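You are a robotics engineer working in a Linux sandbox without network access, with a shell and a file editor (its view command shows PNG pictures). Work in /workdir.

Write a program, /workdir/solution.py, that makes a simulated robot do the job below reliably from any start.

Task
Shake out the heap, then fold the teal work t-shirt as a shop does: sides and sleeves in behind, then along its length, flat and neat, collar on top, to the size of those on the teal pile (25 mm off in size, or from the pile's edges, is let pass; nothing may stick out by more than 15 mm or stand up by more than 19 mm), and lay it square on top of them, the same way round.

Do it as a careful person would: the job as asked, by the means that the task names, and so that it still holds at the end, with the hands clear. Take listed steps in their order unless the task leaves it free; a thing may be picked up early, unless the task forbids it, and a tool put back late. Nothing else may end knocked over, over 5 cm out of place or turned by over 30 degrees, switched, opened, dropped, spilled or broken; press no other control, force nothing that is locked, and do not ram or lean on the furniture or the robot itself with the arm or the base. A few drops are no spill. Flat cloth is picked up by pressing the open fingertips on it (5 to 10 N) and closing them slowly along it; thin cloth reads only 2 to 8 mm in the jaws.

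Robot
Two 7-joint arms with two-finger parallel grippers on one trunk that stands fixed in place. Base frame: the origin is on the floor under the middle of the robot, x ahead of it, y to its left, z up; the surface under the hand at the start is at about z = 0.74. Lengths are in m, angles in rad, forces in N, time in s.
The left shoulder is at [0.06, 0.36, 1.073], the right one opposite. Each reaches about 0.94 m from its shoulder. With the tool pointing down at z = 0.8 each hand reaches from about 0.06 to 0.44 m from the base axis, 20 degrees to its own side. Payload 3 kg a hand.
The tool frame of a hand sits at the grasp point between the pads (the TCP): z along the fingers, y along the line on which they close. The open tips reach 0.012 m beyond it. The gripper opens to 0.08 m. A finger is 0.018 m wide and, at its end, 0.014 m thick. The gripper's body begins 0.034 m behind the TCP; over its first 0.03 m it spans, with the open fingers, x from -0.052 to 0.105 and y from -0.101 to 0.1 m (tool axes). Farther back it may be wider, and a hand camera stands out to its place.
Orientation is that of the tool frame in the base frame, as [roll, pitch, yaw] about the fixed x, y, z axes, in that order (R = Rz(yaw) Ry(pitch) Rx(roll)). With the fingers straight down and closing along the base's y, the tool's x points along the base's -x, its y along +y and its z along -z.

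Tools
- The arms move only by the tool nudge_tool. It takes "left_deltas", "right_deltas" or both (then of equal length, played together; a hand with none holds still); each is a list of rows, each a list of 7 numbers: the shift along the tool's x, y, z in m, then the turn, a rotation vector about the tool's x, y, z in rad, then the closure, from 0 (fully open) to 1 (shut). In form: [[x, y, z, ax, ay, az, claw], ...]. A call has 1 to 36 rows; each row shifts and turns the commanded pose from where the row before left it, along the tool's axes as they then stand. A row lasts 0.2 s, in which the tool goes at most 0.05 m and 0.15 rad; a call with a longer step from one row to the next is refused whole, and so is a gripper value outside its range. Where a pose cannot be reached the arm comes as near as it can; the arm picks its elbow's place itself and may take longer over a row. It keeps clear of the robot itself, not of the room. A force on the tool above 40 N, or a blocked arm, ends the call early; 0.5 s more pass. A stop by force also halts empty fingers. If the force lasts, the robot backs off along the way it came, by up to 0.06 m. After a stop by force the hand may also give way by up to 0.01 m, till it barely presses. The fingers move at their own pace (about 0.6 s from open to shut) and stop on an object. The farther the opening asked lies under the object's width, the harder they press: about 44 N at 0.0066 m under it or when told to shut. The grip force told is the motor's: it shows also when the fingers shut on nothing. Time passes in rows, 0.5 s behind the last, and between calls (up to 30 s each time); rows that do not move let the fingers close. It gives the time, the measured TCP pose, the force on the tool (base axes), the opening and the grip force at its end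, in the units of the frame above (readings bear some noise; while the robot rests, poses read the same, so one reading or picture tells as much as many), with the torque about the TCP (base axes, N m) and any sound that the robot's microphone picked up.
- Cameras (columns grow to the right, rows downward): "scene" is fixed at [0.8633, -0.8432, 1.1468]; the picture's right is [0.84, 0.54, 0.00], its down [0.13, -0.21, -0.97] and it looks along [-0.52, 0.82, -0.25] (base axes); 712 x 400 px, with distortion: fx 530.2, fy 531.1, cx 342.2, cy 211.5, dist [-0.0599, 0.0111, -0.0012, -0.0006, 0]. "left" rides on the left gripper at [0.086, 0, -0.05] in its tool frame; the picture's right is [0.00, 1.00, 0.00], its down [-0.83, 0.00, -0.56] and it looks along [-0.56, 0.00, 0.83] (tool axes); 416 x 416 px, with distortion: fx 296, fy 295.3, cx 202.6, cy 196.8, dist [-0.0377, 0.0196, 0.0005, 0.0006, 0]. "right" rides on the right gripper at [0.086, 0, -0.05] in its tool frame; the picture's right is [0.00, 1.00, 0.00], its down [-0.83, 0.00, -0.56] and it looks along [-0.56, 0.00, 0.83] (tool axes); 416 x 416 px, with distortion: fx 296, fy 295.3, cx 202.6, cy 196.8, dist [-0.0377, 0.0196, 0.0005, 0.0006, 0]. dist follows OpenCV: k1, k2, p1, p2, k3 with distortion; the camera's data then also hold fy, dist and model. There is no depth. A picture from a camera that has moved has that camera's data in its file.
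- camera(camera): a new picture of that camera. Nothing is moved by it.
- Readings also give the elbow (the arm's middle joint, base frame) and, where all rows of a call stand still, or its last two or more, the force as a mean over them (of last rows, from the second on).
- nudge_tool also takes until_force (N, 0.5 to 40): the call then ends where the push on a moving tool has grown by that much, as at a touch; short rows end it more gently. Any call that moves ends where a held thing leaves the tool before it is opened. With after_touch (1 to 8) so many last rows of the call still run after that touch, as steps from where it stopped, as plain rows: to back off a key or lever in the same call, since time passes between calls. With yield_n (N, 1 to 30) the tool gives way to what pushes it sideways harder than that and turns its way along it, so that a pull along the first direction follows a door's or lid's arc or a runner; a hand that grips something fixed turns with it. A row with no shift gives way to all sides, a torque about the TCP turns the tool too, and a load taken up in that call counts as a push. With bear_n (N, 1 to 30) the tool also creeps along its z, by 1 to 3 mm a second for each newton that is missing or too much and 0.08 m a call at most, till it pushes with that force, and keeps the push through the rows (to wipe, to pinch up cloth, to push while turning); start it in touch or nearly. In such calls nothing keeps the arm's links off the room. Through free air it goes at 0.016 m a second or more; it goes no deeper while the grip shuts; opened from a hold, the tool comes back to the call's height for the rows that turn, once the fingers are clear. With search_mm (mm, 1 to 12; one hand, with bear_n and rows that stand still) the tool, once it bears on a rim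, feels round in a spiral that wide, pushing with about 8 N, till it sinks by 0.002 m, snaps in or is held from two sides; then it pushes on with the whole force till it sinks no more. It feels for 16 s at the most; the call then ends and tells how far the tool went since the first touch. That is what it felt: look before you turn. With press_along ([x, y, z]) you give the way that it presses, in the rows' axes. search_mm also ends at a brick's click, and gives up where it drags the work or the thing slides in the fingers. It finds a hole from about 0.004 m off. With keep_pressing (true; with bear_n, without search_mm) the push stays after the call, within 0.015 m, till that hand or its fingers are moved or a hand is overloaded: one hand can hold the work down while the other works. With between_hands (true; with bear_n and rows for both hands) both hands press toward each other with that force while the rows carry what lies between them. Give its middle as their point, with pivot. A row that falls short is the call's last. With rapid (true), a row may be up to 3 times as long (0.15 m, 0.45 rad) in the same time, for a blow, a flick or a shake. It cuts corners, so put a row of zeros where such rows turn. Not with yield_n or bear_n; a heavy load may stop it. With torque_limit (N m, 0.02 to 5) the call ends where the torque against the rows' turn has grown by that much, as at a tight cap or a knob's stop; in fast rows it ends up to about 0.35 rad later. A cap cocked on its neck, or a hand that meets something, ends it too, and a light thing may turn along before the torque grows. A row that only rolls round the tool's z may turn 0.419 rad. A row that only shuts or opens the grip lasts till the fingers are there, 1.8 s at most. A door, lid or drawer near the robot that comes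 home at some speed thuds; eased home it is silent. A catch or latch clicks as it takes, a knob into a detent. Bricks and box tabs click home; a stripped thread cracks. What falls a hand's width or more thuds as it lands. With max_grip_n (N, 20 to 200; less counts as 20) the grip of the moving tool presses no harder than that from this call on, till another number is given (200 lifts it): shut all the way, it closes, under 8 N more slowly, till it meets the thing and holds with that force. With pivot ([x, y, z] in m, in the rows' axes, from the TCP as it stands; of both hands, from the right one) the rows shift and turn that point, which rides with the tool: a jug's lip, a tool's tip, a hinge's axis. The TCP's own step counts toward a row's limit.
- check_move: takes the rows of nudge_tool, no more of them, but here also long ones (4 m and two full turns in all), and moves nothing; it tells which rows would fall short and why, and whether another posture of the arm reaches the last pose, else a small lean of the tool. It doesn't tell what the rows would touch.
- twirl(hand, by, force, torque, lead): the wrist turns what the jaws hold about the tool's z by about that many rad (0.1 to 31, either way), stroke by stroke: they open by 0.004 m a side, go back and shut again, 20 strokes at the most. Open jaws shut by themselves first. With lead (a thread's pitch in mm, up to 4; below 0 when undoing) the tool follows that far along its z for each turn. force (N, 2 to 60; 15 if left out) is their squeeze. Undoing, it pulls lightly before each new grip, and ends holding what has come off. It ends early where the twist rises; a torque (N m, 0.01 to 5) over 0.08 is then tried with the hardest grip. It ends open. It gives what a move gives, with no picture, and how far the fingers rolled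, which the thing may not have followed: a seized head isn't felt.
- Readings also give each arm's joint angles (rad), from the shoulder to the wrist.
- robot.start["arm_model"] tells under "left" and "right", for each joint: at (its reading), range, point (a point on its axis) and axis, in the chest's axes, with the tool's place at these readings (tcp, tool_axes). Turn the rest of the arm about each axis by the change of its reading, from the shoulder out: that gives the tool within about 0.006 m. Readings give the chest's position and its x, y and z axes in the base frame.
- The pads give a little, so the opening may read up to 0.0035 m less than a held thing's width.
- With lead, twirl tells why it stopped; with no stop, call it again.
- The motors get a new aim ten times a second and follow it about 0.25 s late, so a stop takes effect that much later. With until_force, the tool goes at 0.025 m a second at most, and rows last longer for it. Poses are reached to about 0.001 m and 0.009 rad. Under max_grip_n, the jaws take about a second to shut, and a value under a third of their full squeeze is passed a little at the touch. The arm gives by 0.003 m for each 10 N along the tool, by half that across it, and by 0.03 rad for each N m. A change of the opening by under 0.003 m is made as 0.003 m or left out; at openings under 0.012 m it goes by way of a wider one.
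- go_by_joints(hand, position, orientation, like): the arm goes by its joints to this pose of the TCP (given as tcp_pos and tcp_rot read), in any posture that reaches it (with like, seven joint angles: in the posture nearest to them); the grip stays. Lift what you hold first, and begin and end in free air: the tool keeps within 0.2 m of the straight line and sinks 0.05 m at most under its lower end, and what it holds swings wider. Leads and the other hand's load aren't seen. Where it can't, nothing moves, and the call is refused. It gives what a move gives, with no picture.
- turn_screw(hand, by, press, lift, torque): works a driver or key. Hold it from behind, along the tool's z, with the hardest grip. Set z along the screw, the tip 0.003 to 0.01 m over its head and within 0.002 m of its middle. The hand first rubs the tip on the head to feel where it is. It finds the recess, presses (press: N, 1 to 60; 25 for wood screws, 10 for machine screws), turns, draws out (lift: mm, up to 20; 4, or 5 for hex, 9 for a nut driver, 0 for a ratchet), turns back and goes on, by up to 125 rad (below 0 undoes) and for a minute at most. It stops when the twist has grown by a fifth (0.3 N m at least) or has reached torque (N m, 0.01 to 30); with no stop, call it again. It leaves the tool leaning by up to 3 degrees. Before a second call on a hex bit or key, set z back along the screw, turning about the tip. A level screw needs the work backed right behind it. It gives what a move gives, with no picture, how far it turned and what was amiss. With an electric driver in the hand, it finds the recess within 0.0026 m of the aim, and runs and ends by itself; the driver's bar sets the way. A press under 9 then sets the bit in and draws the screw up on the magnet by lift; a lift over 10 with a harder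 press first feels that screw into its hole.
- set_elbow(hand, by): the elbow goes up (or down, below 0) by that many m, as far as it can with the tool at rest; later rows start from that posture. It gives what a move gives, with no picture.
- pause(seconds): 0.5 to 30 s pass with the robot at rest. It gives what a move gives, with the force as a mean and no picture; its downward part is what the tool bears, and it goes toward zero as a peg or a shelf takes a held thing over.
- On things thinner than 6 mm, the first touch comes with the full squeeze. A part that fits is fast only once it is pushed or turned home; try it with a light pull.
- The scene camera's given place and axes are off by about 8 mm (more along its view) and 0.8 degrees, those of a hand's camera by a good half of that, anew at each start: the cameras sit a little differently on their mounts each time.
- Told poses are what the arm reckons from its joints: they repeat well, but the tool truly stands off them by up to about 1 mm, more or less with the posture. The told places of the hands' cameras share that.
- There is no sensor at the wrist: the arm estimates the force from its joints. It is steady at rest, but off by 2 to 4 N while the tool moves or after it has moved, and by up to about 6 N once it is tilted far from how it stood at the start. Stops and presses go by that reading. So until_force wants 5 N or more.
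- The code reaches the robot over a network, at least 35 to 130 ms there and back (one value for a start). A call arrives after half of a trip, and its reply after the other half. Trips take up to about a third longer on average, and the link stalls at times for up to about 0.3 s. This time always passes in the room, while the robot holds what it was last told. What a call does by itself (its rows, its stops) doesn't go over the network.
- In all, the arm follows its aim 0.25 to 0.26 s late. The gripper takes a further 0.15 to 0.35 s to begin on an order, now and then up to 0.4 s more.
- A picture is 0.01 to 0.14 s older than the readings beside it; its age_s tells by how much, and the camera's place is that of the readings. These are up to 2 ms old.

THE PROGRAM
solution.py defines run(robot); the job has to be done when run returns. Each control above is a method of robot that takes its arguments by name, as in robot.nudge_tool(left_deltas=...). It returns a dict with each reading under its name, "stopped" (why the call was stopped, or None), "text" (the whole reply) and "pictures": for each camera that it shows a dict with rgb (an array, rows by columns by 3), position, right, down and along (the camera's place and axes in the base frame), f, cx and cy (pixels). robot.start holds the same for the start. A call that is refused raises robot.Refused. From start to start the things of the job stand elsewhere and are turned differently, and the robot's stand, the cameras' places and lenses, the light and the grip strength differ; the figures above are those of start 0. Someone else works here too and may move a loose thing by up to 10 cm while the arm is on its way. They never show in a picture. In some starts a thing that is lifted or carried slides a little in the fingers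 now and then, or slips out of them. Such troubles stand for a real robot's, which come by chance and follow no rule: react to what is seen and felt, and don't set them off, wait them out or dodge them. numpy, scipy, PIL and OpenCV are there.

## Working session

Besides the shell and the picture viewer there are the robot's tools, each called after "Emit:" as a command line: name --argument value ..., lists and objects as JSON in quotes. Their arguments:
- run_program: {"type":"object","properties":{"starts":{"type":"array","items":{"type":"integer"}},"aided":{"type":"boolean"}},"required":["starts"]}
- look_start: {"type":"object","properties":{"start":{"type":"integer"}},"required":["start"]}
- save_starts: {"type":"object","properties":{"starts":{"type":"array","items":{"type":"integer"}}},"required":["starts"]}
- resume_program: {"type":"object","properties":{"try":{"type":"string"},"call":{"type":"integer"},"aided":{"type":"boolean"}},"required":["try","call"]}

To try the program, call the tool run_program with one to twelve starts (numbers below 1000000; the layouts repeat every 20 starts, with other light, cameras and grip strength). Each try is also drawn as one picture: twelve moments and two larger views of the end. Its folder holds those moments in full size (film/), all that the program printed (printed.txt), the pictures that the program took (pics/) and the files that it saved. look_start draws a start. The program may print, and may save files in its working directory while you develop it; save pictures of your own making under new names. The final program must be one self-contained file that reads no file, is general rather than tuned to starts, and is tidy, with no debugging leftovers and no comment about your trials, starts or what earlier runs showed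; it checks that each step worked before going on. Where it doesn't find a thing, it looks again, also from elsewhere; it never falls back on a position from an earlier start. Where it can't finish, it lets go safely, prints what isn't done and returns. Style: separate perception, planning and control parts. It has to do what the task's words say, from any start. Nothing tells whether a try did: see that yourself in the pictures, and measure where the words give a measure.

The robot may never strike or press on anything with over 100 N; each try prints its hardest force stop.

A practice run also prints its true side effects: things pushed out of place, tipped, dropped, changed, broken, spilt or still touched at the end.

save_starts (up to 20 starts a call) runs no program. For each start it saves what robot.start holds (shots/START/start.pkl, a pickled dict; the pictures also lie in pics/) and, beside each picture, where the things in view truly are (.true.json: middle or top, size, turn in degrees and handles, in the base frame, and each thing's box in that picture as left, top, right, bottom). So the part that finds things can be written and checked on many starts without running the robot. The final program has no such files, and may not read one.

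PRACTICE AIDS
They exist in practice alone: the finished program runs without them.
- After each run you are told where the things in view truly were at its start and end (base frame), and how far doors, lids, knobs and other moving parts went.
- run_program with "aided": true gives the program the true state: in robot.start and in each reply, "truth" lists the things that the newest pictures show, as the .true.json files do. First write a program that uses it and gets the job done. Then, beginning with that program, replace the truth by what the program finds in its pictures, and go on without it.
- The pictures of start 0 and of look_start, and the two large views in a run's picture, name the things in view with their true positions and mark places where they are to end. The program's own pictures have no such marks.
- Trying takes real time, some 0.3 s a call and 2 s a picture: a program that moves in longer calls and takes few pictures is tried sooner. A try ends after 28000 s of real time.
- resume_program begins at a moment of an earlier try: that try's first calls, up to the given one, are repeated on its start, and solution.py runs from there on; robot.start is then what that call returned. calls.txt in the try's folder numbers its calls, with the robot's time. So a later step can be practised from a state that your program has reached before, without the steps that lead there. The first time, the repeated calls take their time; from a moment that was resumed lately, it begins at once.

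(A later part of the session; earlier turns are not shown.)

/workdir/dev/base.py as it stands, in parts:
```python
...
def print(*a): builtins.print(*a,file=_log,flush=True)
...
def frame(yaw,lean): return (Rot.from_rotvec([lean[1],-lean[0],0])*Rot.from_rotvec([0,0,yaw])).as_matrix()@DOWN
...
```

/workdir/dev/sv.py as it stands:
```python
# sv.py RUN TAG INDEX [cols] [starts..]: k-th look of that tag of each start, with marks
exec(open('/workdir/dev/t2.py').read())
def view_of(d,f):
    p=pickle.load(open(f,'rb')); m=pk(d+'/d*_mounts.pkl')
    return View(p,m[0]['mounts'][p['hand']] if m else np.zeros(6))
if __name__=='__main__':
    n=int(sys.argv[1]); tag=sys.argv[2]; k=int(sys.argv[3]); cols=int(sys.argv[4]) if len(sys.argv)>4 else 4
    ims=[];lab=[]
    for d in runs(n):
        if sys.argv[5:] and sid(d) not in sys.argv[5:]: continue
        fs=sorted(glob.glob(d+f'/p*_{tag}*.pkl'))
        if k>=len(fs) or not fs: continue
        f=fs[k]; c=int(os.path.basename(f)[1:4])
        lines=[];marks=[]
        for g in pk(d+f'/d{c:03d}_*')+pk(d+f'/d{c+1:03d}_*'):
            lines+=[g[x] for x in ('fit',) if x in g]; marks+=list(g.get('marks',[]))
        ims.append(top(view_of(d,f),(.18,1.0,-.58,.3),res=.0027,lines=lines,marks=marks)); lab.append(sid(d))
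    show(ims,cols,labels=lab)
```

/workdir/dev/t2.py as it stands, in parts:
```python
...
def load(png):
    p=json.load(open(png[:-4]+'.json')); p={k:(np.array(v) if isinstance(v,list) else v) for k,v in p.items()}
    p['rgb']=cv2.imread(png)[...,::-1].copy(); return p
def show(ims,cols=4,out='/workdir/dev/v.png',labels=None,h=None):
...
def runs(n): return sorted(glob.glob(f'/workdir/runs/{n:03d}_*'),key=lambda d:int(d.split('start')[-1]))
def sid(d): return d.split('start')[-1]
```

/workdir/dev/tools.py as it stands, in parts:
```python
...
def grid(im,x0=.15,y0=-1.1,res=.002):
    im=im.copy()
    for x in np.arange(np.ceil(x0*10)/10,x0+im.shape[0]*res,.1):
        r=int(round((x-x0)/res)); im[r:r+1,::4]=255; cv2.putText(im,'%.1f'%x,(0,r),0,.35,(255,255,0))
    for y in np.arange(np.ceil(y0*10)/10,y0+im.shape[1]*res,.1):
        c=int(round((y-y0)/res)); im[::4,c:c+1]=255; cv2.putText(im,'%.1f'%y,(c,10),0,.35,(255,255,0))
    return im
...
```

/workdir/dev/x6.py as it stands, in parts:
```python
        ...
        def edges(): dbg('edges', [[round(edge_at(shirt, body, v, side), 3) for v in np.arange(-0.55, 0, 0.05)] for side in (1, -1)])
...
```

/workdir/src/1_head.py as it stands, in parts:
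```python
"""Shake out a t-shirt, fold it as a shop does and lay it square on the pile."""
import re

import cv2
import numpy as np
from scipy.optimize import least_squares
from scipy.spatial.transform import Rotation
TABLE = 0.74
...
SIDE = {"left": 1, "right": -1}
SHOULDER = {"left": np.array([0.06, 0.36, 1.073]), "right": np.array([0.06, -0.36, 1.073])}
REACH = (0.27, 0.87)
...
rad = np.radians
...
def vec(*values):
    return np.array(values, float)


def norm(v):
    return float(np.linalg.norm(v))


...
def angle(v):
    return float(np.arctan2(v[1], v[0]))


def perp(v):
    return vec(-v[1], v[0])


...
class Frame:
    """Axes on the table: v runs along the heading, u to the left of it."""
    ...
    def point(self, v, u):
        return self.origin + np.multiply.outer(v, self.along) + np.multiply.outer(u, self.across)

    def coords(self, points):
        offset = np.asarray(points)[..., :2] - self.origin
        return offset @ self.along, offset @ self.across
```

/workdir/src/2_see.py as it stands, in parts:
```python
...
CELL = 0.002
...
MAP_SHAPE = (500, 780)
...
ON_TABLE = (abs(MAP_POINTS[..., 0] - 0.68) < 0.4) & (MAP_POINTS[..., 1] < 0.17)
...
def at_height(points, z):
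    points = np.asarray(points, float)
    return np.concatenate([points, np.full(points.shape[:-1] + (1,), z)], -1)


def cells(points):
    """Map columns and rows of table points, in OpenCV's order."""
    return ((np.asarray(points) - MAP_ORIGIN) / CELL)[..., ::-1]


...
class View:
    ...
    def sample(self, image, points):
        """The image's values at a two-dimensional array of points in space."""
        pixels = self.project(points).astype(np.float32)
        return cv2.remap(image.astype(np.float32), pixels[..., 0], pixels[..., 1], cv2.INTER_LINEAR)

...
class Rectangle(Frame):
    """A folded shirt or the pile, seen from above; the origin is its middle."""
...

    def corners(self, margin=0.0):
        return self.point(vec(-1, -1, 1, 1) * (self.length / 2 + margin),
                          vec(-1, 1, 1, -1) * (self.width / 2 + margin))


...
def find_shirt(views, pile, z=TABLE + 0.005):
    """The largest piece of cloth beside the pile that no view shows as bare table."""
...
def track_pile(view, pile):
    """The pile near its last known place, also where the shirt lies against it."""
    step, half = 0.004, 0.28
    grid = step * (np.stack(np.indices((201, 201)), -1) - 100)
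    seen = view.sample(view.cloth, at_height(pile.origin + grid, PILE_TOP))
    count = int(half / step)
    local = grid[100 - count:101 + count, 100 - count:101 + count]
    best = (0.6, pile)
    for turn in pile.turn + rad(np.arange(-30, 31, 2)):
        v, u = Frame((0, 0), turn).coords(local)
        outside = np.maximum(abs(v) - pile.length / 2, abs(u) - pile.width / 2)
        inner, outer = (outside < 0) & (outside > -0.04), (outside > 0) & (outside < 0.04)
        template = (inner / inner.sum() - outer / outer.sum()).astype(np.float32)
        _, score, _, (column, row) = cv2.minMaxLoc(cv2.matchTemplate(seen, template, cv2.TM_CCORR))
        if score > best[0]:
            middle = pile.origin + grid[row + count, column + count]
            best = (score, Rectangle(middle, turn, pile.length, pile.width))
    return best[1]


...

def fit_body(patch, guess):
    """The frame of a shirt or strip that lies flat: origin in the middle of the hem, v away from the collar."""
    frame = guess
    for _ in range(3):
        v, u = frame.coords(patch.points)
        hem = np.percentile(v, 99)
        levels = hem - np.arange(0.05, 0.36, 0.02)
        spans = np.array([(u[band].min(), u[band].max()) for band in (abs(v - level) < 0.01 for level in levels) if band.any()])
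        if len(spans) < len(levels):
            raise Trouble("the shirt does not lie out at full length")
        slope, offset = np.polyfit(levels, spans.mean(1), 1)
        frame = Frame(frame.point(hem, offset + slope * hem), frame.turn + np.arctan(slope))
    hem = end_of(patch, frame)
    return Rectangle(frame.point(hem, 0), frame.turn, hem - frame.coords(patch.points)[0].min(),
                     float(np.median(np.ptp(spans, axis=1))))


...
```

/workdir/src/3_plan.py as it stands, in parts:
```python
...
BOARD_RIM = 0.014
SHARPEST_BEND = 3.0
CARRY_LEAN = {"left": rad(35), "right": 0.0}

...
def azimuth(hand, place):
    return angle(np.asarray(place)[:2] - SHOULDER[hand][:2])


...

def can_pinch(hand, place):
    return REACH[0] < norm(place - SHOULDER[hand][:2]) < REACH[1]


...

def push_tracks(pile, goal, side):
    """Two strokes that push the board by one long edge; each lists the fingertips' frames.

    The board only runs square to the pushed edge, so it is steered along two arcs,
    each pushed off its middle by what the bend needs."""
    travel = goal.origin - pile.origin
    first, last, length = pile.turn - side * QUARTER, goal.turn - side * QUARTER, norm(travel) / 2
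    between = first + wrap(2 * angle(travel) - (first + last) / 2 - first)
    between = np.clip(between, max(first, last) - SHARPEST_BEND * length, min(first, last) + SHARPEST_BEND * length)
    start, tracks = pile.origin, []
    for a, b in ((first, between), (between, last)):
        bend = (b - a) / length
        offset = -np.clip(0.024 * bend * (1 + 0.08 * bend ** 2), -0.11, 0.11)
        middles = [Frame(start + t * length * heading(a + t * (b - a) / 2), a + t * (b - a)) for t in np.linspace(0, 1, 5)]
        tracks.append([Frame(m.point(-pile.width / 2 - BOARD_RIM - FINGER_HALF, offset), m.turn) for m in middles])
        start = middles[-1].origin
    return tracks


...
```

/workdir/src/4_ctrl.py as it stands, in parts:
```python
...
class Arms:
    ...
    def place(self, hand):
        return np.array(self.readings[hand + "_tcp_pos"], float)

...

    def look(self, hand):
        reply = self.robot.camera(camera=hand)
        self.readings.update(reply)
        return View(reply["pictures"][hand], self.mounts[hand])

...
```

View /workdir/dev/v.png

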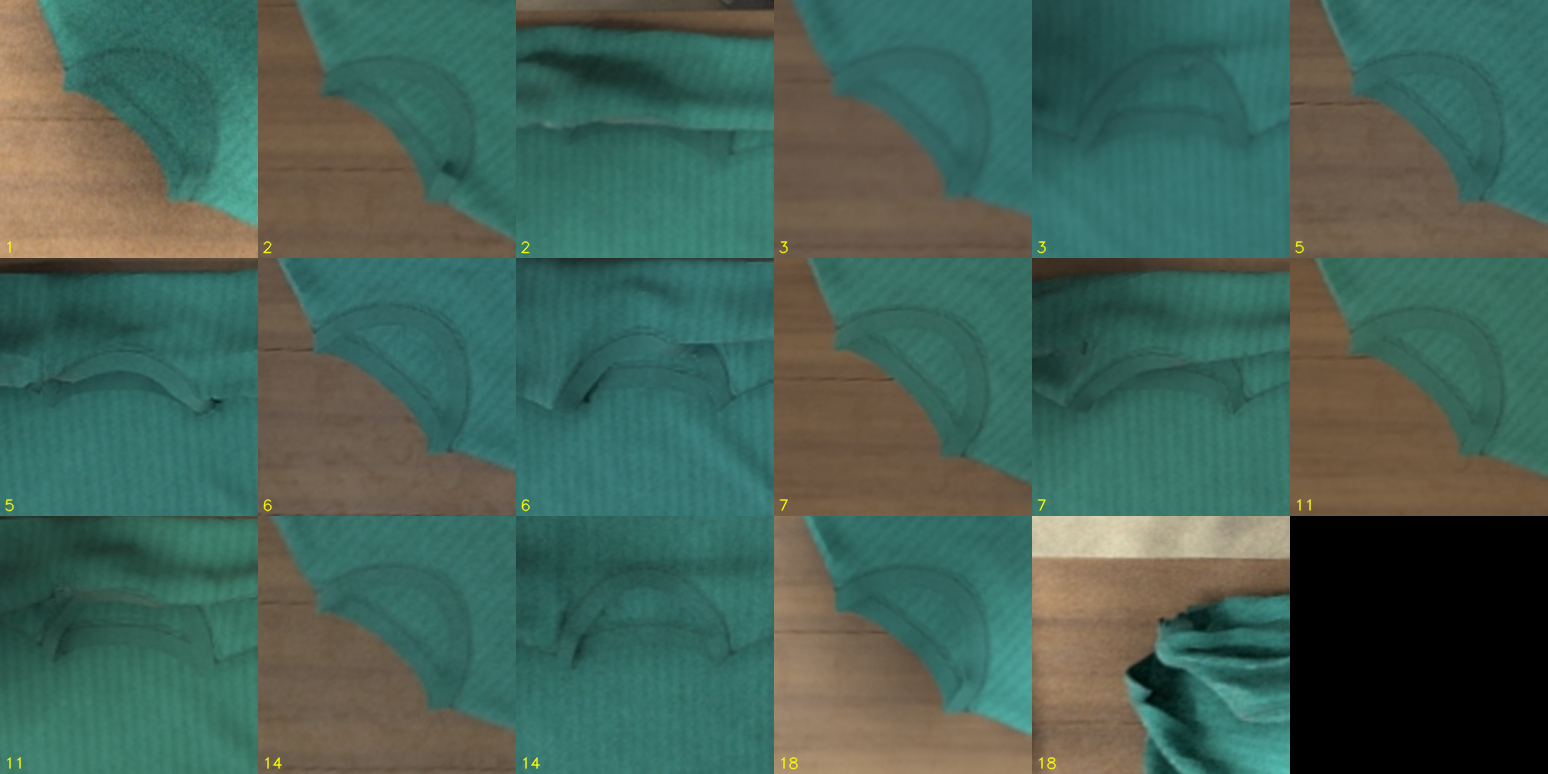

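```bash
cd /workdir; cat > dev/f2.py <<'E'
exec(open('/workdir/dev/sv.py').read().split("if __name__")[0])
from scipy.ndimage import map_coordinates
def shoulder_line(u): return np.where(abs(u) < 0.078, 0.022*(1-(u/0.078)**2), 0.012+0.3*(abs(u)-0.09))
def find_collar(patch):
    mask=patch.mask.astype(np.uint8)
    gap=CELL*(cv2.distanceTransform(mask,cv2.DIST_L2,5)+cv2.distanceTransform(1-mask,cv2.DIST_L2,5)-1)
    u=np.linspace(-.14,.14,41); v=shoulder_line(u)-shoulder_line(np.zeros(1))
    def miss(fr): 
        c=cells(fr.point(v,u)); return map_coordinates(gap,[c[:,1],c[:,0]],order=1,mode='nearest')
    out=patch.outline; best=[]
    for k in range(0,len(out),2):
        t=angle(perp(out[(k+25)%len(out)]-out[k-25]))
        for dt in rad(np.arange(-6,7,3)):
            fr=Frame(out[k],t+dt); best.append((np.sqrt(np.mean(miss(fr)**2)),fr))
    return min(best,key=lambda b:b[0])
ims=[];lab=[];acc=[]
for d in runs(12):
    f=sorted(glob.glob(d+'/p*_diagonal_to_sleeves*.pkl'))[-1]; v=view_of(d,f)
    pile=Rectangle((.5,-.72),0,.36,.28)
    sh=find_shirt([v],pile); e,fr=find_collar(sh)
    V_,U_=np.meshgrid(np.arange(-.06,.12,.001),np.arange(-.16,.16,.001),indexing='ij')
    im=v.sample(v.rgb,at_height(fr.point(V_,U_),.743)); m=np.median(im[150:,:,1]); im=np.clip(im*120/m,0,255)
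    print(sid(d),e,fr.origin,np.degrees(fr.turn))
    if sid(d) not in '0 4 8'.split(): acc.append(im)
    ims.append(im.astype(np.uint8)); lab.append(sid(d))
a=np.mean(acc,0); show(ims,4,labels=lab,out='dev/v1.png')
g=np.clip((a[...,1]-95)*7,0,255).astype(np.uint8); g=cv2.resize(g,None,fx=4,fy=4,interpolation=cv2.INTER_CUBIC); g[::40,::8]=255; g[::8,::40]=255
top_=cv2.imread('dev/v1.png'); cv2.imwrite('dev/v.png',np.vstack([top_,np.dstack([g]*3)[:,:top_.shape[1]]]))
E
python3 dev/f2.py
```

```text
0 0.0044321967 [0.332 0.004] -3.43363036245053
1 0.0028716745 [ 0.608 -0.32 ] 135.92996934695896
2 0.0015368816 [ 0.562 -0.342] 133.56790381583534
3 0.0012554356 [ 0.642 -0.316] 138.4473868518652
4 0.005175615 [ 0.318 -0.334] 3.433630362450494
5 0.0034560496 [ 0.632 -0.316] 138.0
6 0.003746505 [ 0.632 -0.308] 138.3664606634298
7 0.0027640278 [ 0.604 -0.324] 135.00000000000006
8 0.005371925 [ 0.724 -0.132] 177.70938995736148
11 0.003241616 [ 0.624 -0.33 ] 137.07003065304116
14 0.0012393293 [ 0.636 -0.314] 139.28915332881903
18 0.0032113942 [ 0.61  -0.304] 137.0700306530411
```

View /workdir/dev/v.png

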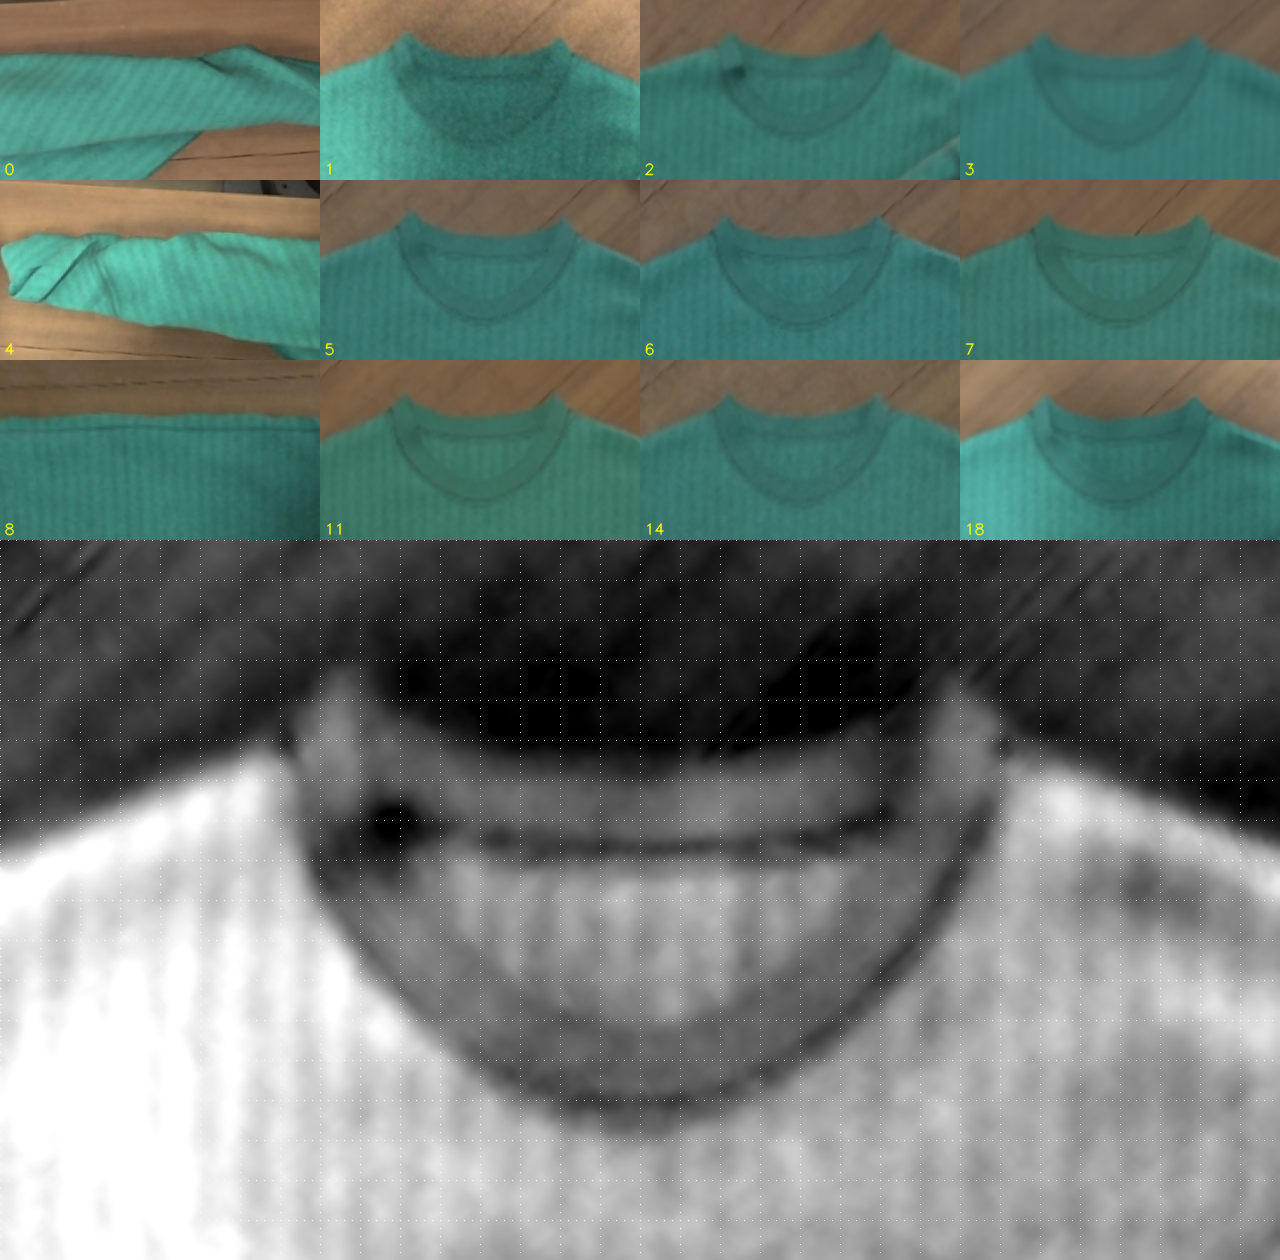

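```bash
cd /workdir; python3 - <<'E'
s=open('src/1_head.py').read()
s=s.replace("from scipy.optimize import least_squares","from scipy.ndimage import map_coordinates\nfrom scipy.optimize import least_squares")
open('src/1_head.py','w').write(s)
s=open('src/2_see.py').read()
s=s.replace('''def fit_body(''','''def find_collar(patch):
    """The frame of the collar's notch in the outline, with v into the cloth; None if there is no such notch."""
    mask, outline = patch.mask.astype(np.uint8), patch.outline
    gap = CELL * (cv2.distanceTransform(mask, cv2.DIST_L2, 5) - cv2.distanceTransform(1 - mask, cv2.DIST_L2, 5))
    u = np.linspace(-0.13, 0.13, 53)
    v = np.interp(abs(u), [0, 0.03, 0.055, 0.077, 0.092, 0.13], [0, -0.003, -0.009, -0.02, -0.004, 0.011])

    def misfit(trial):
        return map_coordinates(gap, cells(Frame(trial[:2], trial[2]).point(v, u)).T[::-1], order=1, mode="nearest")

    ahead, behind = np.roll(outline, -25, 0), np.roll(outline, 25, 0)
    trials = sorted((vec(*place, angle(perp(way))) for place, way in zip(outline[::3], (ahead - behind)[::3])),
                    key=lambda trial: norm(misfit(trial)))
    best = min((least_squares(misfit, trial, diff_step=1e-3) for trial in trials[:6]), key=lambda fit: fit.cost)
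    dbg('collar', best.x, np.std(best.fun) * 1000)  #DEV
    return Frame(best.x[:2], best.x[2]) if np.std(best.fun) < 0.0026 else None


def shows_front(view, collar):
    """Whether the deep, darker band of the front neckline lies behind the collar's notch."""
    out, u = np.meshgrid(np.arange(-0.032, 0.052, 0.002), np.linspace(-0.05, 0.05, 26), indexing="ij")
    v = 0.088 - 7.5 * u ** 2 + out
    shade = view.sample(np.log(view.rgb[..., 1] + 8.0), at_height(collar.point(v, u), TABLE + 0.003))
    steps = [np.median(2 * shade[k + 10:k + 16].mean(0) - shade[k:k + 8].mean(0) - shade[k + 18:k + 26].mean(0)) for k in range(17)]
    dbg('neckline', max(steps), np.argmax(steps))  #DEV
    return max(steps) > 0.035


def fit_body(''')
open('src/2_see.py','w').write(s)
E
cat > dev/f3.py <<'E'
exec(open('/workdir/dev/sv.py').read().split("if __name__")[0])
def dbg(*a,**k): print('   ',*a,end='')
import time
for d in runs(12):
    f=sorted(glob.glob(d+'/p*_diagonal_to_sleeves*.pkl'))[-1]; v=view_of(d,f)
    pile=Rectangle((.5,-.72),0,.36,.28)
    sh=find_shirt([v],pile); print(sid(d),end=' '); t=time.time(); c=find_collar(sh)
    if c:
        shows_front(v,c); print(' | neg',end='')
        for dv,du in ((.09,0),(.12,.05),(.12,-.05)): shows_front(v,Frame(c.point(dv,du),c.turn))
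    print(' %.2fs'%(time.time()-t))
E
python3 dev/f3.py | sed 's/\(\.[0-9][0-9][0-9]\)[0-9]*/\1/g'
```

```text
0     collar [ 0.528 -0.313  2.502] 5.880 0.03s
1     collar [ 0.608 -0.322  2.344] 1.895    neckline 0.118 15 | neg    neckline 0.058 16    neckline 0.115 3    neckline 0.036 4 0.04s
2     collar [ 0.563 -0.346  2.319] 2.505    neckline 0.091 7 | neg    neckline 0.141 16    neckline 0.414 12    neckline 0.049 16 0.03s
3     collar [ 0.644 -0.316  2.419] 3.302 0.03s
4     collar [ 0.321 -0.367  0.094] 6.637 0.03s
5     collar [ 0.629 -0.322  2.371] 1.525    neckline 0.094 9 | neg    neckline 0.024 3    neckline 0.068 9    neckline 0.038 8 0.04s
6     collar [ 0.631 -0.309  2.428] 1.443    neckline 0.105 12 | neg    neckline 0.027 5    neckline 0.093 8    neckline 0.042 11 0.04s
7     collar [ 0.605 -0.323  2.359] 1.461    neckline 0.091 10 | neg    neckline 0.033 6    neckline 0.032 16    neckline 0.047 16 0.04s
8     collar [ 0.614  0.107 -1.728] 6.608 0.03s
11     collar [ 0.625 -0.329  2.4  ] 1.596    neckline 0.076 8 | neg    neckline 0.031 7    neckline 0.013 1    neckline 0.027 16 0.04s
14     collar [ 0.637 -0.315  2.44 ] 2.798 0.04s
18     collar [ 0.61  -0.305  2.39 ] 1.542    neckline 0.126 11 | neg    neckline 0.076 8    neckline 0.058 0    neckline 0.006 16 0.04s
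```

```bash
cd /workdir; ls; ls shots | head -30; python3 - <<'E'
import json,glob,numpy as np
for s in range(20):
    fs=glob.glob(f'shots/{s}/pics/*.true.json')
    seen={}
    for f in fs:
        t=json.load(open(f)); t=t if isinstance(t,list) else t.get('things',t)
        for q in t: seen[q['name']]=q
    if s==0: print(seen)
    for n,q in seen.items():
        if 'board' in n:
            c=np.array((q.get('middle') or q.get('top'))[:2]); a=np.radians(q['turn'] if 'turn' in q else q['turn_deg']); a=(a+np.pi/4)%(np.pi/2)-np.pi/4
            al=np.array([np.cos(a),np.sin(a)]); ac=np.array([-al[1],al[0]])
            print(s,c,round(np.degrees(a)),'near-left',np.round(c-.185*al+.155*ac,3),'far-left',np.round(c+.185*al+.155*ac,3))
E
```

```text
build.py
dev
pics
runs
shots
solution.py
src
src_old1
start0
0
1
10
11
12
13
14
15
16
17
18
19
2
3
4
5
6
7
8
9
{'teal work t-shirt': {'name': 'teal work t-shirt', 'centre': [0.519, -0.235, 0.781], 'corners': [[0.622, -0.306, 0.749], [0.584, -0.15, 0.798], [0.419, -0.171, 0.748], [0.443, -0.364, 0.749]], 'top_z': 0.871, 'own_corners': [[0.424, -0.248, 0.749], [0.527, -0.213, 0.741], [0.433, -0.342, 0.748], [0.444, -0.171, 0.741]], 'lies_open': 0.12, 'neck': [0.625, -0.269, 0.744], 'box': [-19, -24, 73, 110]}, 'folded teal t-shirt': {'name': 'folded teal t-shirt', 'centre': [0.506, -0.751, 0.758], 'size': [0.286, 0.372, 0.02], 'yaw': -97.0, 'tilt': 0, 'foot_top_z': [0.745, 0.771]}, 'laundry board': {'name': 'laundry board', 'centre': [0.501, -0.743, 0.744], 'size': [0.31, 0.37, 0.009], 'yaw': -95.0, 'tilt': 0, 'foot_top_z': [0.74, 0.749]}}Traceback (most recent call last):
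  File "<stdin>", line 11, in <module>
TypeError: 'NoneType' object is not subscriptable
```

```bash
cd /workdir; python3 - <<'E'
import json,glob,numpy as np
for s in range(20):
    fs=glob.glob(f'shots/{s}/pics/*.true.json')
    seen={}
    for f in fs:
        t=json.load(open(f)); t=t if isinstance(t,list) else t.get('things',t)
        for q in t: seen[q['name']]=q
    q=seen.get('laundry board'); w=seen['teal work t-shirt']
    if not q: print(s,'none'); continue
    c=np.array(q['centre'][:2]); a=np.radians(q['yaw']+90)
    al=np.array([np.cos(a),np.sin(a)]); ac=np.array([-al[1],al[0]])
    print(s,c,round(np.degrees(a)),'near-left',np.round(c-.185*al+.155*ac,3),'far-left',np.round(c+.185*al+.155*ac,3),w['centre'],w['own_corners'][2],w['top_z'])
E
```

```text
0 [ 0.501 -0.743] -5 near-left [ 0.33  -0.572] far-left [ 0.699 -0.605] [0.519, -0.235, 0.781] [0.433, -0.342, 0.748] 0.871
1 [ 0.53  -0.752] 4 near-left [ 0.335 -0.61 ] far-left [ 0.704 -0.584] [0.531, -0.265, 0.781] [0.617, -0.158, 0.748] 0.871
2 none
3 [ 0.506 -0.694] -14 near-left [ 0.364 -0.499] far-left [ 0.723 -0.588] [0.519, -0.235, 0.781] [0.433, -0.342, 0.748] 0.871
4 [ 0.513 -0.665] -3 near-left [ 0.336 -0.501] far-left [ 0.706 -0.52 ] [0.531, -0.265, 0.781] [0.617, -0.158, 0.748] 0.871
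5 [ 0.505 -0.659] 12 near-left [ 0.292 -0.546] far-left [ 0.654 -0.469] [0.531, -0.265, 0.781] [0.617, -0.158, 0.748] 0.871
6 [ 0.508 -0.713] 9 near-left [ 0.301 -0.589] far-left [ 0.666 -0.531] [0.531, -0.265, 0.781] [0.617, -0.158, 0.748] 0.871
7 [ 0.475 -0.675] 0 near-left [ 0.29 -0.52] far-left [ 0.66 -0.52] [0.531, -0.265, 0.781] [0.617, -0.158, 0.748] 0.871
8 [ 0.491 -0.656] -2 near-left [ 0.312 -0.495] far-left [ 0.681 -0.508] [0.531, -0.265, 0.781] [0.617, -0.158, 0.748] 0.871
9 [ 0.506 -0.753] 4 near-left [ 0.311 -0.611] far-left [ 0.68  -0.585] [0.531, -0.265, 0.781] [0.617, -0.158, 0.748] 0.871
10 [ 0.477 -0.686] 0 near-left [ 0.292 -0.531] far-left [ 0.662 -0.531] [0.531, -0.265, 0.781] [0.617, -0.158, 0.748] 0.871
11 [ 0.49  -0.745] 6 near-left [ 0.29 -0.61] far-left [ 0.658 -0.572] [0.519, -0.235, 0.781] [0.433, -0.342, 0.748] 0.871
12 none
13 [ 0.527 -0.684] -3 near-left [ 0.35 -0.52] far-left [ 0.72  -0.539] [0.531, -0.265, 0.781] [0.617, -0.158, 0.748] 0.871
14 [ 0.511 -0.717] -18 near-left [ 0.383 -0.512] far-left [ 0.735 -0.627] [0.519, -0.235, 0.781] [0.433, -0.342, 0.748] 0.871
15 [ 0.474 -0.726] -1 near-left [ 0.292 -0.568] far-left [ 0.662 -0.574] [0.519, -0.235, 0.781] [0.433, -0.342, 0.748] 0.871
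16 none
17 none
18 [ 0.47  -0.708] 1 near-left [ 0.282 -0.556] far-left [ 0.652 -0.55 ] [0.531, -0.265, 0.781] [0.617, -0.158, 0.748] 0.871
19 [ 0.493 -0.717] -6 near-left [ 0.325 -0.544] far-left [ 0.693 -0.582] [0.531, -0.265, 0.781] [0.617, -0.158, 0.748] 0.871
```

```bash
cd /workdir; cp -r src src_old2; python3 - <<'E'
s=open('src/2_see.py').read()
s=s.replace("np.std(best.fun) < 0.0026","np.std(best.fun) < 0.0042").replace("max(steps) > 0.035","max(steps) > 0.055")
s=s.replace('''    def corners(self, margin=0.0):''','''    def outside(self, points):
        """How far points lie beyond the edges."""
        v, u = self.coords(points)
        return np.maximum(abs(v) - self.length / 2, abs(u) - self.width / 2)

    def moved_to(self, frame):
        return Rectangle(frame.origin, frame.turn, self.length, self.width)

    def corners(self, margin=0.0):''')
s=s.replace('''        v, u = Frame((0, 0), turn).coords(local)
        outside = np.maximum(abs(v) - pile.length / 2, abs(u) - pile.width / 2)
''','''        outside = pile.moved_to(Frame((0, 0), turn)).outside(local)
''').replace('''            middle = pile.origin + grid[row + count, column + count]
            best = (score, Rectangle(middle, turn, pile.length, pile.width))
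''','''            best = (score, pile.moved_to(Frame(pile.origin + grid[row + count, column + count], turn)))
''')
open('src/2_see.py','w').write(s)

s=open('src/3_plan.py').read()
s=s.replace('''def can_pinch(hand, place):
    return REACH[0] < norm(place - SHOULDER[hand][:2]) < REACH[1]
''','''def can_pinch(hand, place, pile):
    """Within reach, on the table, and with room for the palm beside the pile."""
    column, row = np.clip(np.round(cells(place)).astype(int), 0, np.array(MAP_SHAPE[::-1]) - 1)
    return ON_TABLE[row, column] and pile.outside(place) > 0.1 and REACH[0] < norm(place - SHOULDER[hand][:2]) < REACH[1]
''')
s=s.replace('''def push_tracks(''','''def place_beside(shirt, pile):
    """Where both hands reach the pile: as close to the folded shirt as its board allows."""
    v, u = BESIDE.coords(shirt.points)
    edge = u[abs(v) < pile.length / 2 + 0.02].min(initial=0.3)
    return Frame(BESIDE.point(0, min(edge - pile.width / 2 - BOARD_RIM - 0.02, 0.02)), BESIDE.turn)


def push_tracks(''')
s=s.replace('''CARRY_LEAN = ''','''BESIDE = Frame((0.495, -0.43), rad(9))
CARRY_LEAN = ''')
open('src/3_plan.py','w').write(s)

s=open('src/4_ctrl.py').read()
s=s.replace('''    def look(self, hand):''','''    def unwind(self, hand):
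        """Bring the elbow back over the line from shoulder to hand, if it has strayed."""
        joints = list(self.readings[hand + "_joint angles"])
        if abs(joints[2]) > 0.7:
            like = [azimuth(hand, self.place(hand)) + SIDE[hand] * 0.6, joints[1], 0.0, *joints[3:]]
            dbg('unwind', hand, joints)  #DEV
            with contextlib.suppress(self.robot.Refused):
                self.readings.update(self.robot.go_by_joints(hand=hand, position=list(self.readings[hand + "_tcp_pos"]),
                                                             orientation=list(self.readings[hand + "_tcp_rot"]), like=like))

    def look(self, hand):''')
open('src/4_ctrl.py','w').write(s)
s=open('src/1_head.py').read()
s=s.replace("import re\n","import contextlib\nimport re\n")
open('src/1_head.py','w').write(s)
E
cat dev/ik.py | head -60; grep -h "    [lr] p=" runs/029_start11/log.txt | cut -c1-150 | tail -40; cat dev/m11.py dev/x8.py
```

```text
exec(open('/workdir/dev/t2.py').read())
_S=pickle.load(open(sorted(glob.glob('/workdir/shots/*/start.pkl'))[0],'rb')); AM=_S['arm_model']; CH=vec(0,0,1.073)
def fk(hand,q,pts=False):
    m=AM[hand]; R=np.eye(3); t=np.zeros(3); P=[];A=[]
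    for k in range(7):
        p=R@np.array(m['point'][k])+t; a=R@unit(m['axis'][k]); P.append(p+CH); A.append(a)
        r=Rotation.from_rotvec(a*(q[k]-m['at'][k])).as_matrix(); R=r@R; t=r@(t-p)+p
    return R@np.array(m['tcp'])+t+CH, R@np.array(m['tool_axes']).T, np.array(P), np.array(A)
def ik(hand,p,q):
    q=np.array(q,float); lo,hi=np.array(AM[hand]['range']).T; G=tool_axes(p[3],p[4:6])
    for it in range(60):
        x,R,P,A=fk(hand,q); e=np.r_[p[:3]-x,0.3*Rotation.from_matrix(G@R.T).as_rotvec()]
        if norm(e)<2e-4: break
        J=np.c_[np.cross(A,x-P),0.3*A].T; free=np.ones(7)
        for _ in range(2):
            Jf=J*free; dq=Jf.T@np.linalg.solve(Jf@Jf.T+1e-4*np.eye(6),e); free=free*((q+dq>lo)&(q+dq<hi))
        q=np.clip(q+dq*min(1,0.3/max(norm(dq),1e-9)),lo,hi)
    return q,norm(e)
def follow(hand,way,q=None,show=True):
    q=np.array(AM[hand]['at']) if q is None else q; x,R,_,_=fk(hand,q)
    lean=unit(R[:2,2])*np.arccos(np.clip(-R[2,2],-1,1)); lv=tool_axes(0,lean); yaw=np.arctan2(-R[:,0]@lv[:,1],R[:,0]@lv[:,0]); g=azimuth(hand,x)+SIDE[hand]*q[6]
    now=vec(*x,g+wrap(yaw-g),*lean,0); out=[]
    for w in way:
        worst=0
        for p in interpolate({hand:now},{hand:[w]},.05,.15)[hand]: q,e=ik(hand,p,q); worst=max(worst,e)
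        now=np.nan_to_num(w); out.append((q,worst))
        if show: print(hand,w[:3],'yaw %4.0f lean %3.0f'%(np.degrees(w[3]),np.degrees(norm(w[4:6]))),np.round(q,2),'err %.3f'%worst)
    return out
    l p=[0.471 0.011 1.35 ] F=[-0.4, 0.5, 1.5] w=0.0796 q=[0.4, 0.2, 0.2, 1.1, 0.3, 2.0, 0.7] 
    r p=[ 0.47  -0.422  1.348] F=[0.5, 0.1, 1.5] w=0.0796 q=[-0.5, -0.2, 0.3, 1.5, -0.0, 2.1, -0.2]
    r p=[ 0.435 -0.929  0.76 ] F=[1.9, -2.3, 0.1] w=0.0796 q=[-1.0, 0.9, -0.0, 1.5, 0.1, 0.9, -2.8]
    r p=[ 0.435 -0.927  0.754] F=[0.1, 1.5, 7.4] w=0.08 q=[-1.0, 0.9, -0.0, 1.5, 0.1, 0.9, -2.8]
    r p=[ 0.434 -0.928  0.754] F=[3.4, -2.3, 3.6] w=0.0793 q=[-1.0, 0.9, -0.0, 1.5, 0.1, 0.9, -2.8]
    r p=[ 0.383 -0.752  0.756] F=[2.5, 0.5, -0.1] w=0.0796 q=[-0.9, 0.5, 0.0, 2.2, 0.3, 0.5, -2.5]
    r p=[ 0.557 -0.79   0.755] F=[0.4, 0.2, -0.5] w=0.0796 q=[-0.7, 0.8, -0.0, 1.7, 0.2, 0.7, -2.2]
    r p=[ 0.631 -0.6    0.756] F=[0.9, 0.9, 1.5] w=0.0796 q=[-0.5, 0.7, 0.1, 1.8, 0.1, 0.7, -2.3]
    r p=[ 0.636 -0.611  1.   ] F=[1.2, -1.4, -0.6] w=0.0796 q=[-0.5, 0.4, 0.1, 1.8, 0.1, 1.1, -2.2]
    l p=[0.47  0.011 1.351] F=[-0.3, -0.8, -0.2] w=0.0796 q=[0.4, 0.1, 0.2, 1.2, 0.3, 2.0, 0.7] 
    r p=[ 0.468 -0.423  1.349] F=[0.7, -1.7, 0.0] w=0.0796 q=[-0.4, -0.2, 0.2, 1.5, -0.0, 2.1, -0.2]
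    l p=[0.531 0.01  0.765] F=[1.7, 0.3, 5.3] w=0.0496 q=[0.2, 0.7, 0.5, 2.1, 1.6, 0.1, -2.4] 
    r p=[ 0.58  -0.191  0.765] F=[1.3, -1.0, 0.3] w=0.0498 q=[0.0, 0.6, 0.2, 2.2, -0.3, 0.4, -1.3]
    l p=[0.531 0.01  0.764] F=[1.4, 0.8, 7.4] w=0.0496 q=[0.2, 0.7, 0.5, 2.1, 1.6, 0.1, -2.3] 
    r p=[ 0.58  -0.191  0.76 ] F=[2.0, -0.9, 5.3] w=0.0499 q=[0.0, 0.6, 0.2, 2.2, -0.3, 0.4, -1.3]
    l p=[0.531 0.009 0.765] F=[0.5, 1.1, 10.7] w=0.0066 q=[0.2, 0.7, 0.5, 2.1, 1.6, 0.1, -2.4] 
    r p=[ 0.58  -0.191  0.76 ] F=[2.0, -1.4, 7.7] w=0.0072 q=[0.0, 0.6, 0.2, 2.2, -0.3, 0.4, -1.3]
    l p=[ 0.68  -0.294  1.193] F=[1.7, 2.0, 1.4] w=0.0053 q=[0.7, 0.9, 0.4, 0.7, -0.6, 0.7, -0.5] 
    r p=[ 0.723 -0.5    1.194] F=[0.9, 0.7, -1.0] w=0.0067 q=[-0.2, 0.1, -0.0, 1.9, 0.5, 0.6, -2.3]
    l p=[ 0.317 -0.361  0.822] F=[3.4, 1.0, 4.9] w=0.0046 q=[1.0, 0.9, 0.2, 1.7, -0.4, -0.0, 0.1] 
    r p=[ 0.353 -0.569  0.824] F=[4.9, 0.1, 0.7] w=0.0067 q=[-0.3, 0.1, -0.3, 2.8, 0.0, 0.2, -2.4]
    l p=[ 0.314 -0.361  0.921] F=[0.7, 0.7, 2.2] w=0.0501 q=[0.9, 0.7, 0.3, 1.7, -0.3, 0.1, 0.1] 
    r p=[ 0.352 -0.571  0.923] F=[0.2, -1.6, 0.1] w=0.0504 q=[-0.4, -0.3, -0.2, 2.8, -0.1, 0.6, -2.3]
    l p=[0.401 0.1   1.199] F=[0.1, -0.1, 1.7] w=0.0501 q=[0.2, -0.4, 0.4, 2.2, 0.2, 1.4, -0.2] 
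    r p=[ 0.451 -0.444  1.22 ] F=[0.2, -0.1, 0.1] w=0.08 q=[-0.5, -0.3, 0.4, 1.9, -0.1, 1.8, -0.4]
    r p=[ 0.561 -0.237  0.759] F=[-1.0, 1.8, 3.1] w=0.08 q=[-0.0, 0.8, 0.5, 2.0, -1.3, 1.3, -0.4]
    r p=[ 0.561 -0.242  0.755] F=[-1.8, 0.3, 3.3] w=0.08 q=[-0.1, 0.8, 0.5, 2.0, -1.3, 1.3, -0.4]
    r p=[ 0.563 -0.242  0.755] F=[-2.9, 2.6, 5.8] w=0.08 q=[-0.1, 0.8, 0.5, 2.0, -1.3, 1.3, -0.4]
    r p=[ 0.559 -0.239  0.756] F=[-1.6, 0.2, 2.9] w=0.08 q=[-0.0, 0.8, 0.5, 2.0, -1.3, 1.3, -0.4]
    r p=[ 0.631 -0.43   0.756] F=[-2.4, -0.8, 2.0] w=0.08 q=[-0.2, 0.8, 0.4, 1.8, -1.2, 1.3, -0.5]
    r p=[ 0.463 -0.393  0.758] F=[-2.5, -1.3, 0.7] w=0.08 q=[-0.3, 0.6, 0.5, 2.3, -1.2, 1.2, -0.2]
    r p=[ 0.396 -0.563  0.756] F=[-2.3, -3.0, 1.3] w=0.08 q=[-0.6, 0.4, 0.2, 2.6, -1.9, 0.9, -0.2]
    r p=[ 0.396 -0.552  0.999] F=[-3.9, 0.5, 2.0] w=0.08 q=[-0.5, -0.5, 0.2, 2.9, -1.2, 0.8, -1.1]
    l p=[0.4   0.101 1.201] F=[0.1, -0.2, -0.3] w=0.0501 q=[0.2, -0.5, 0.4, 2.2, 0.2, 1.4, -0.2] 
    r p=[ 0.443 -0.74   1.222] F=[1.0, 0.8, 1.2] w=0.08 q=[-0.6, 0.1, -0.1, 1.5, -0.3, 1.8, -0.8]
MOUNTS={"left":vec(-0.00174, -0.00365, -0.00756, 0.00539, -0.00246, -0.00349),"right":vec(0.00212, -0.00362, 0.00492, -0.00036, 0.00428, 0.00213)}
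def run(robot):
    job = Job(robot); job.arms.mounts = MOUNTS
    try:
        job.stack(Rectangle((0.867, -0.017), rad(13.918), 0.667, 0.245), 0.677)
    except Trouble as trouble:
        print("Not done:", trouble)
```

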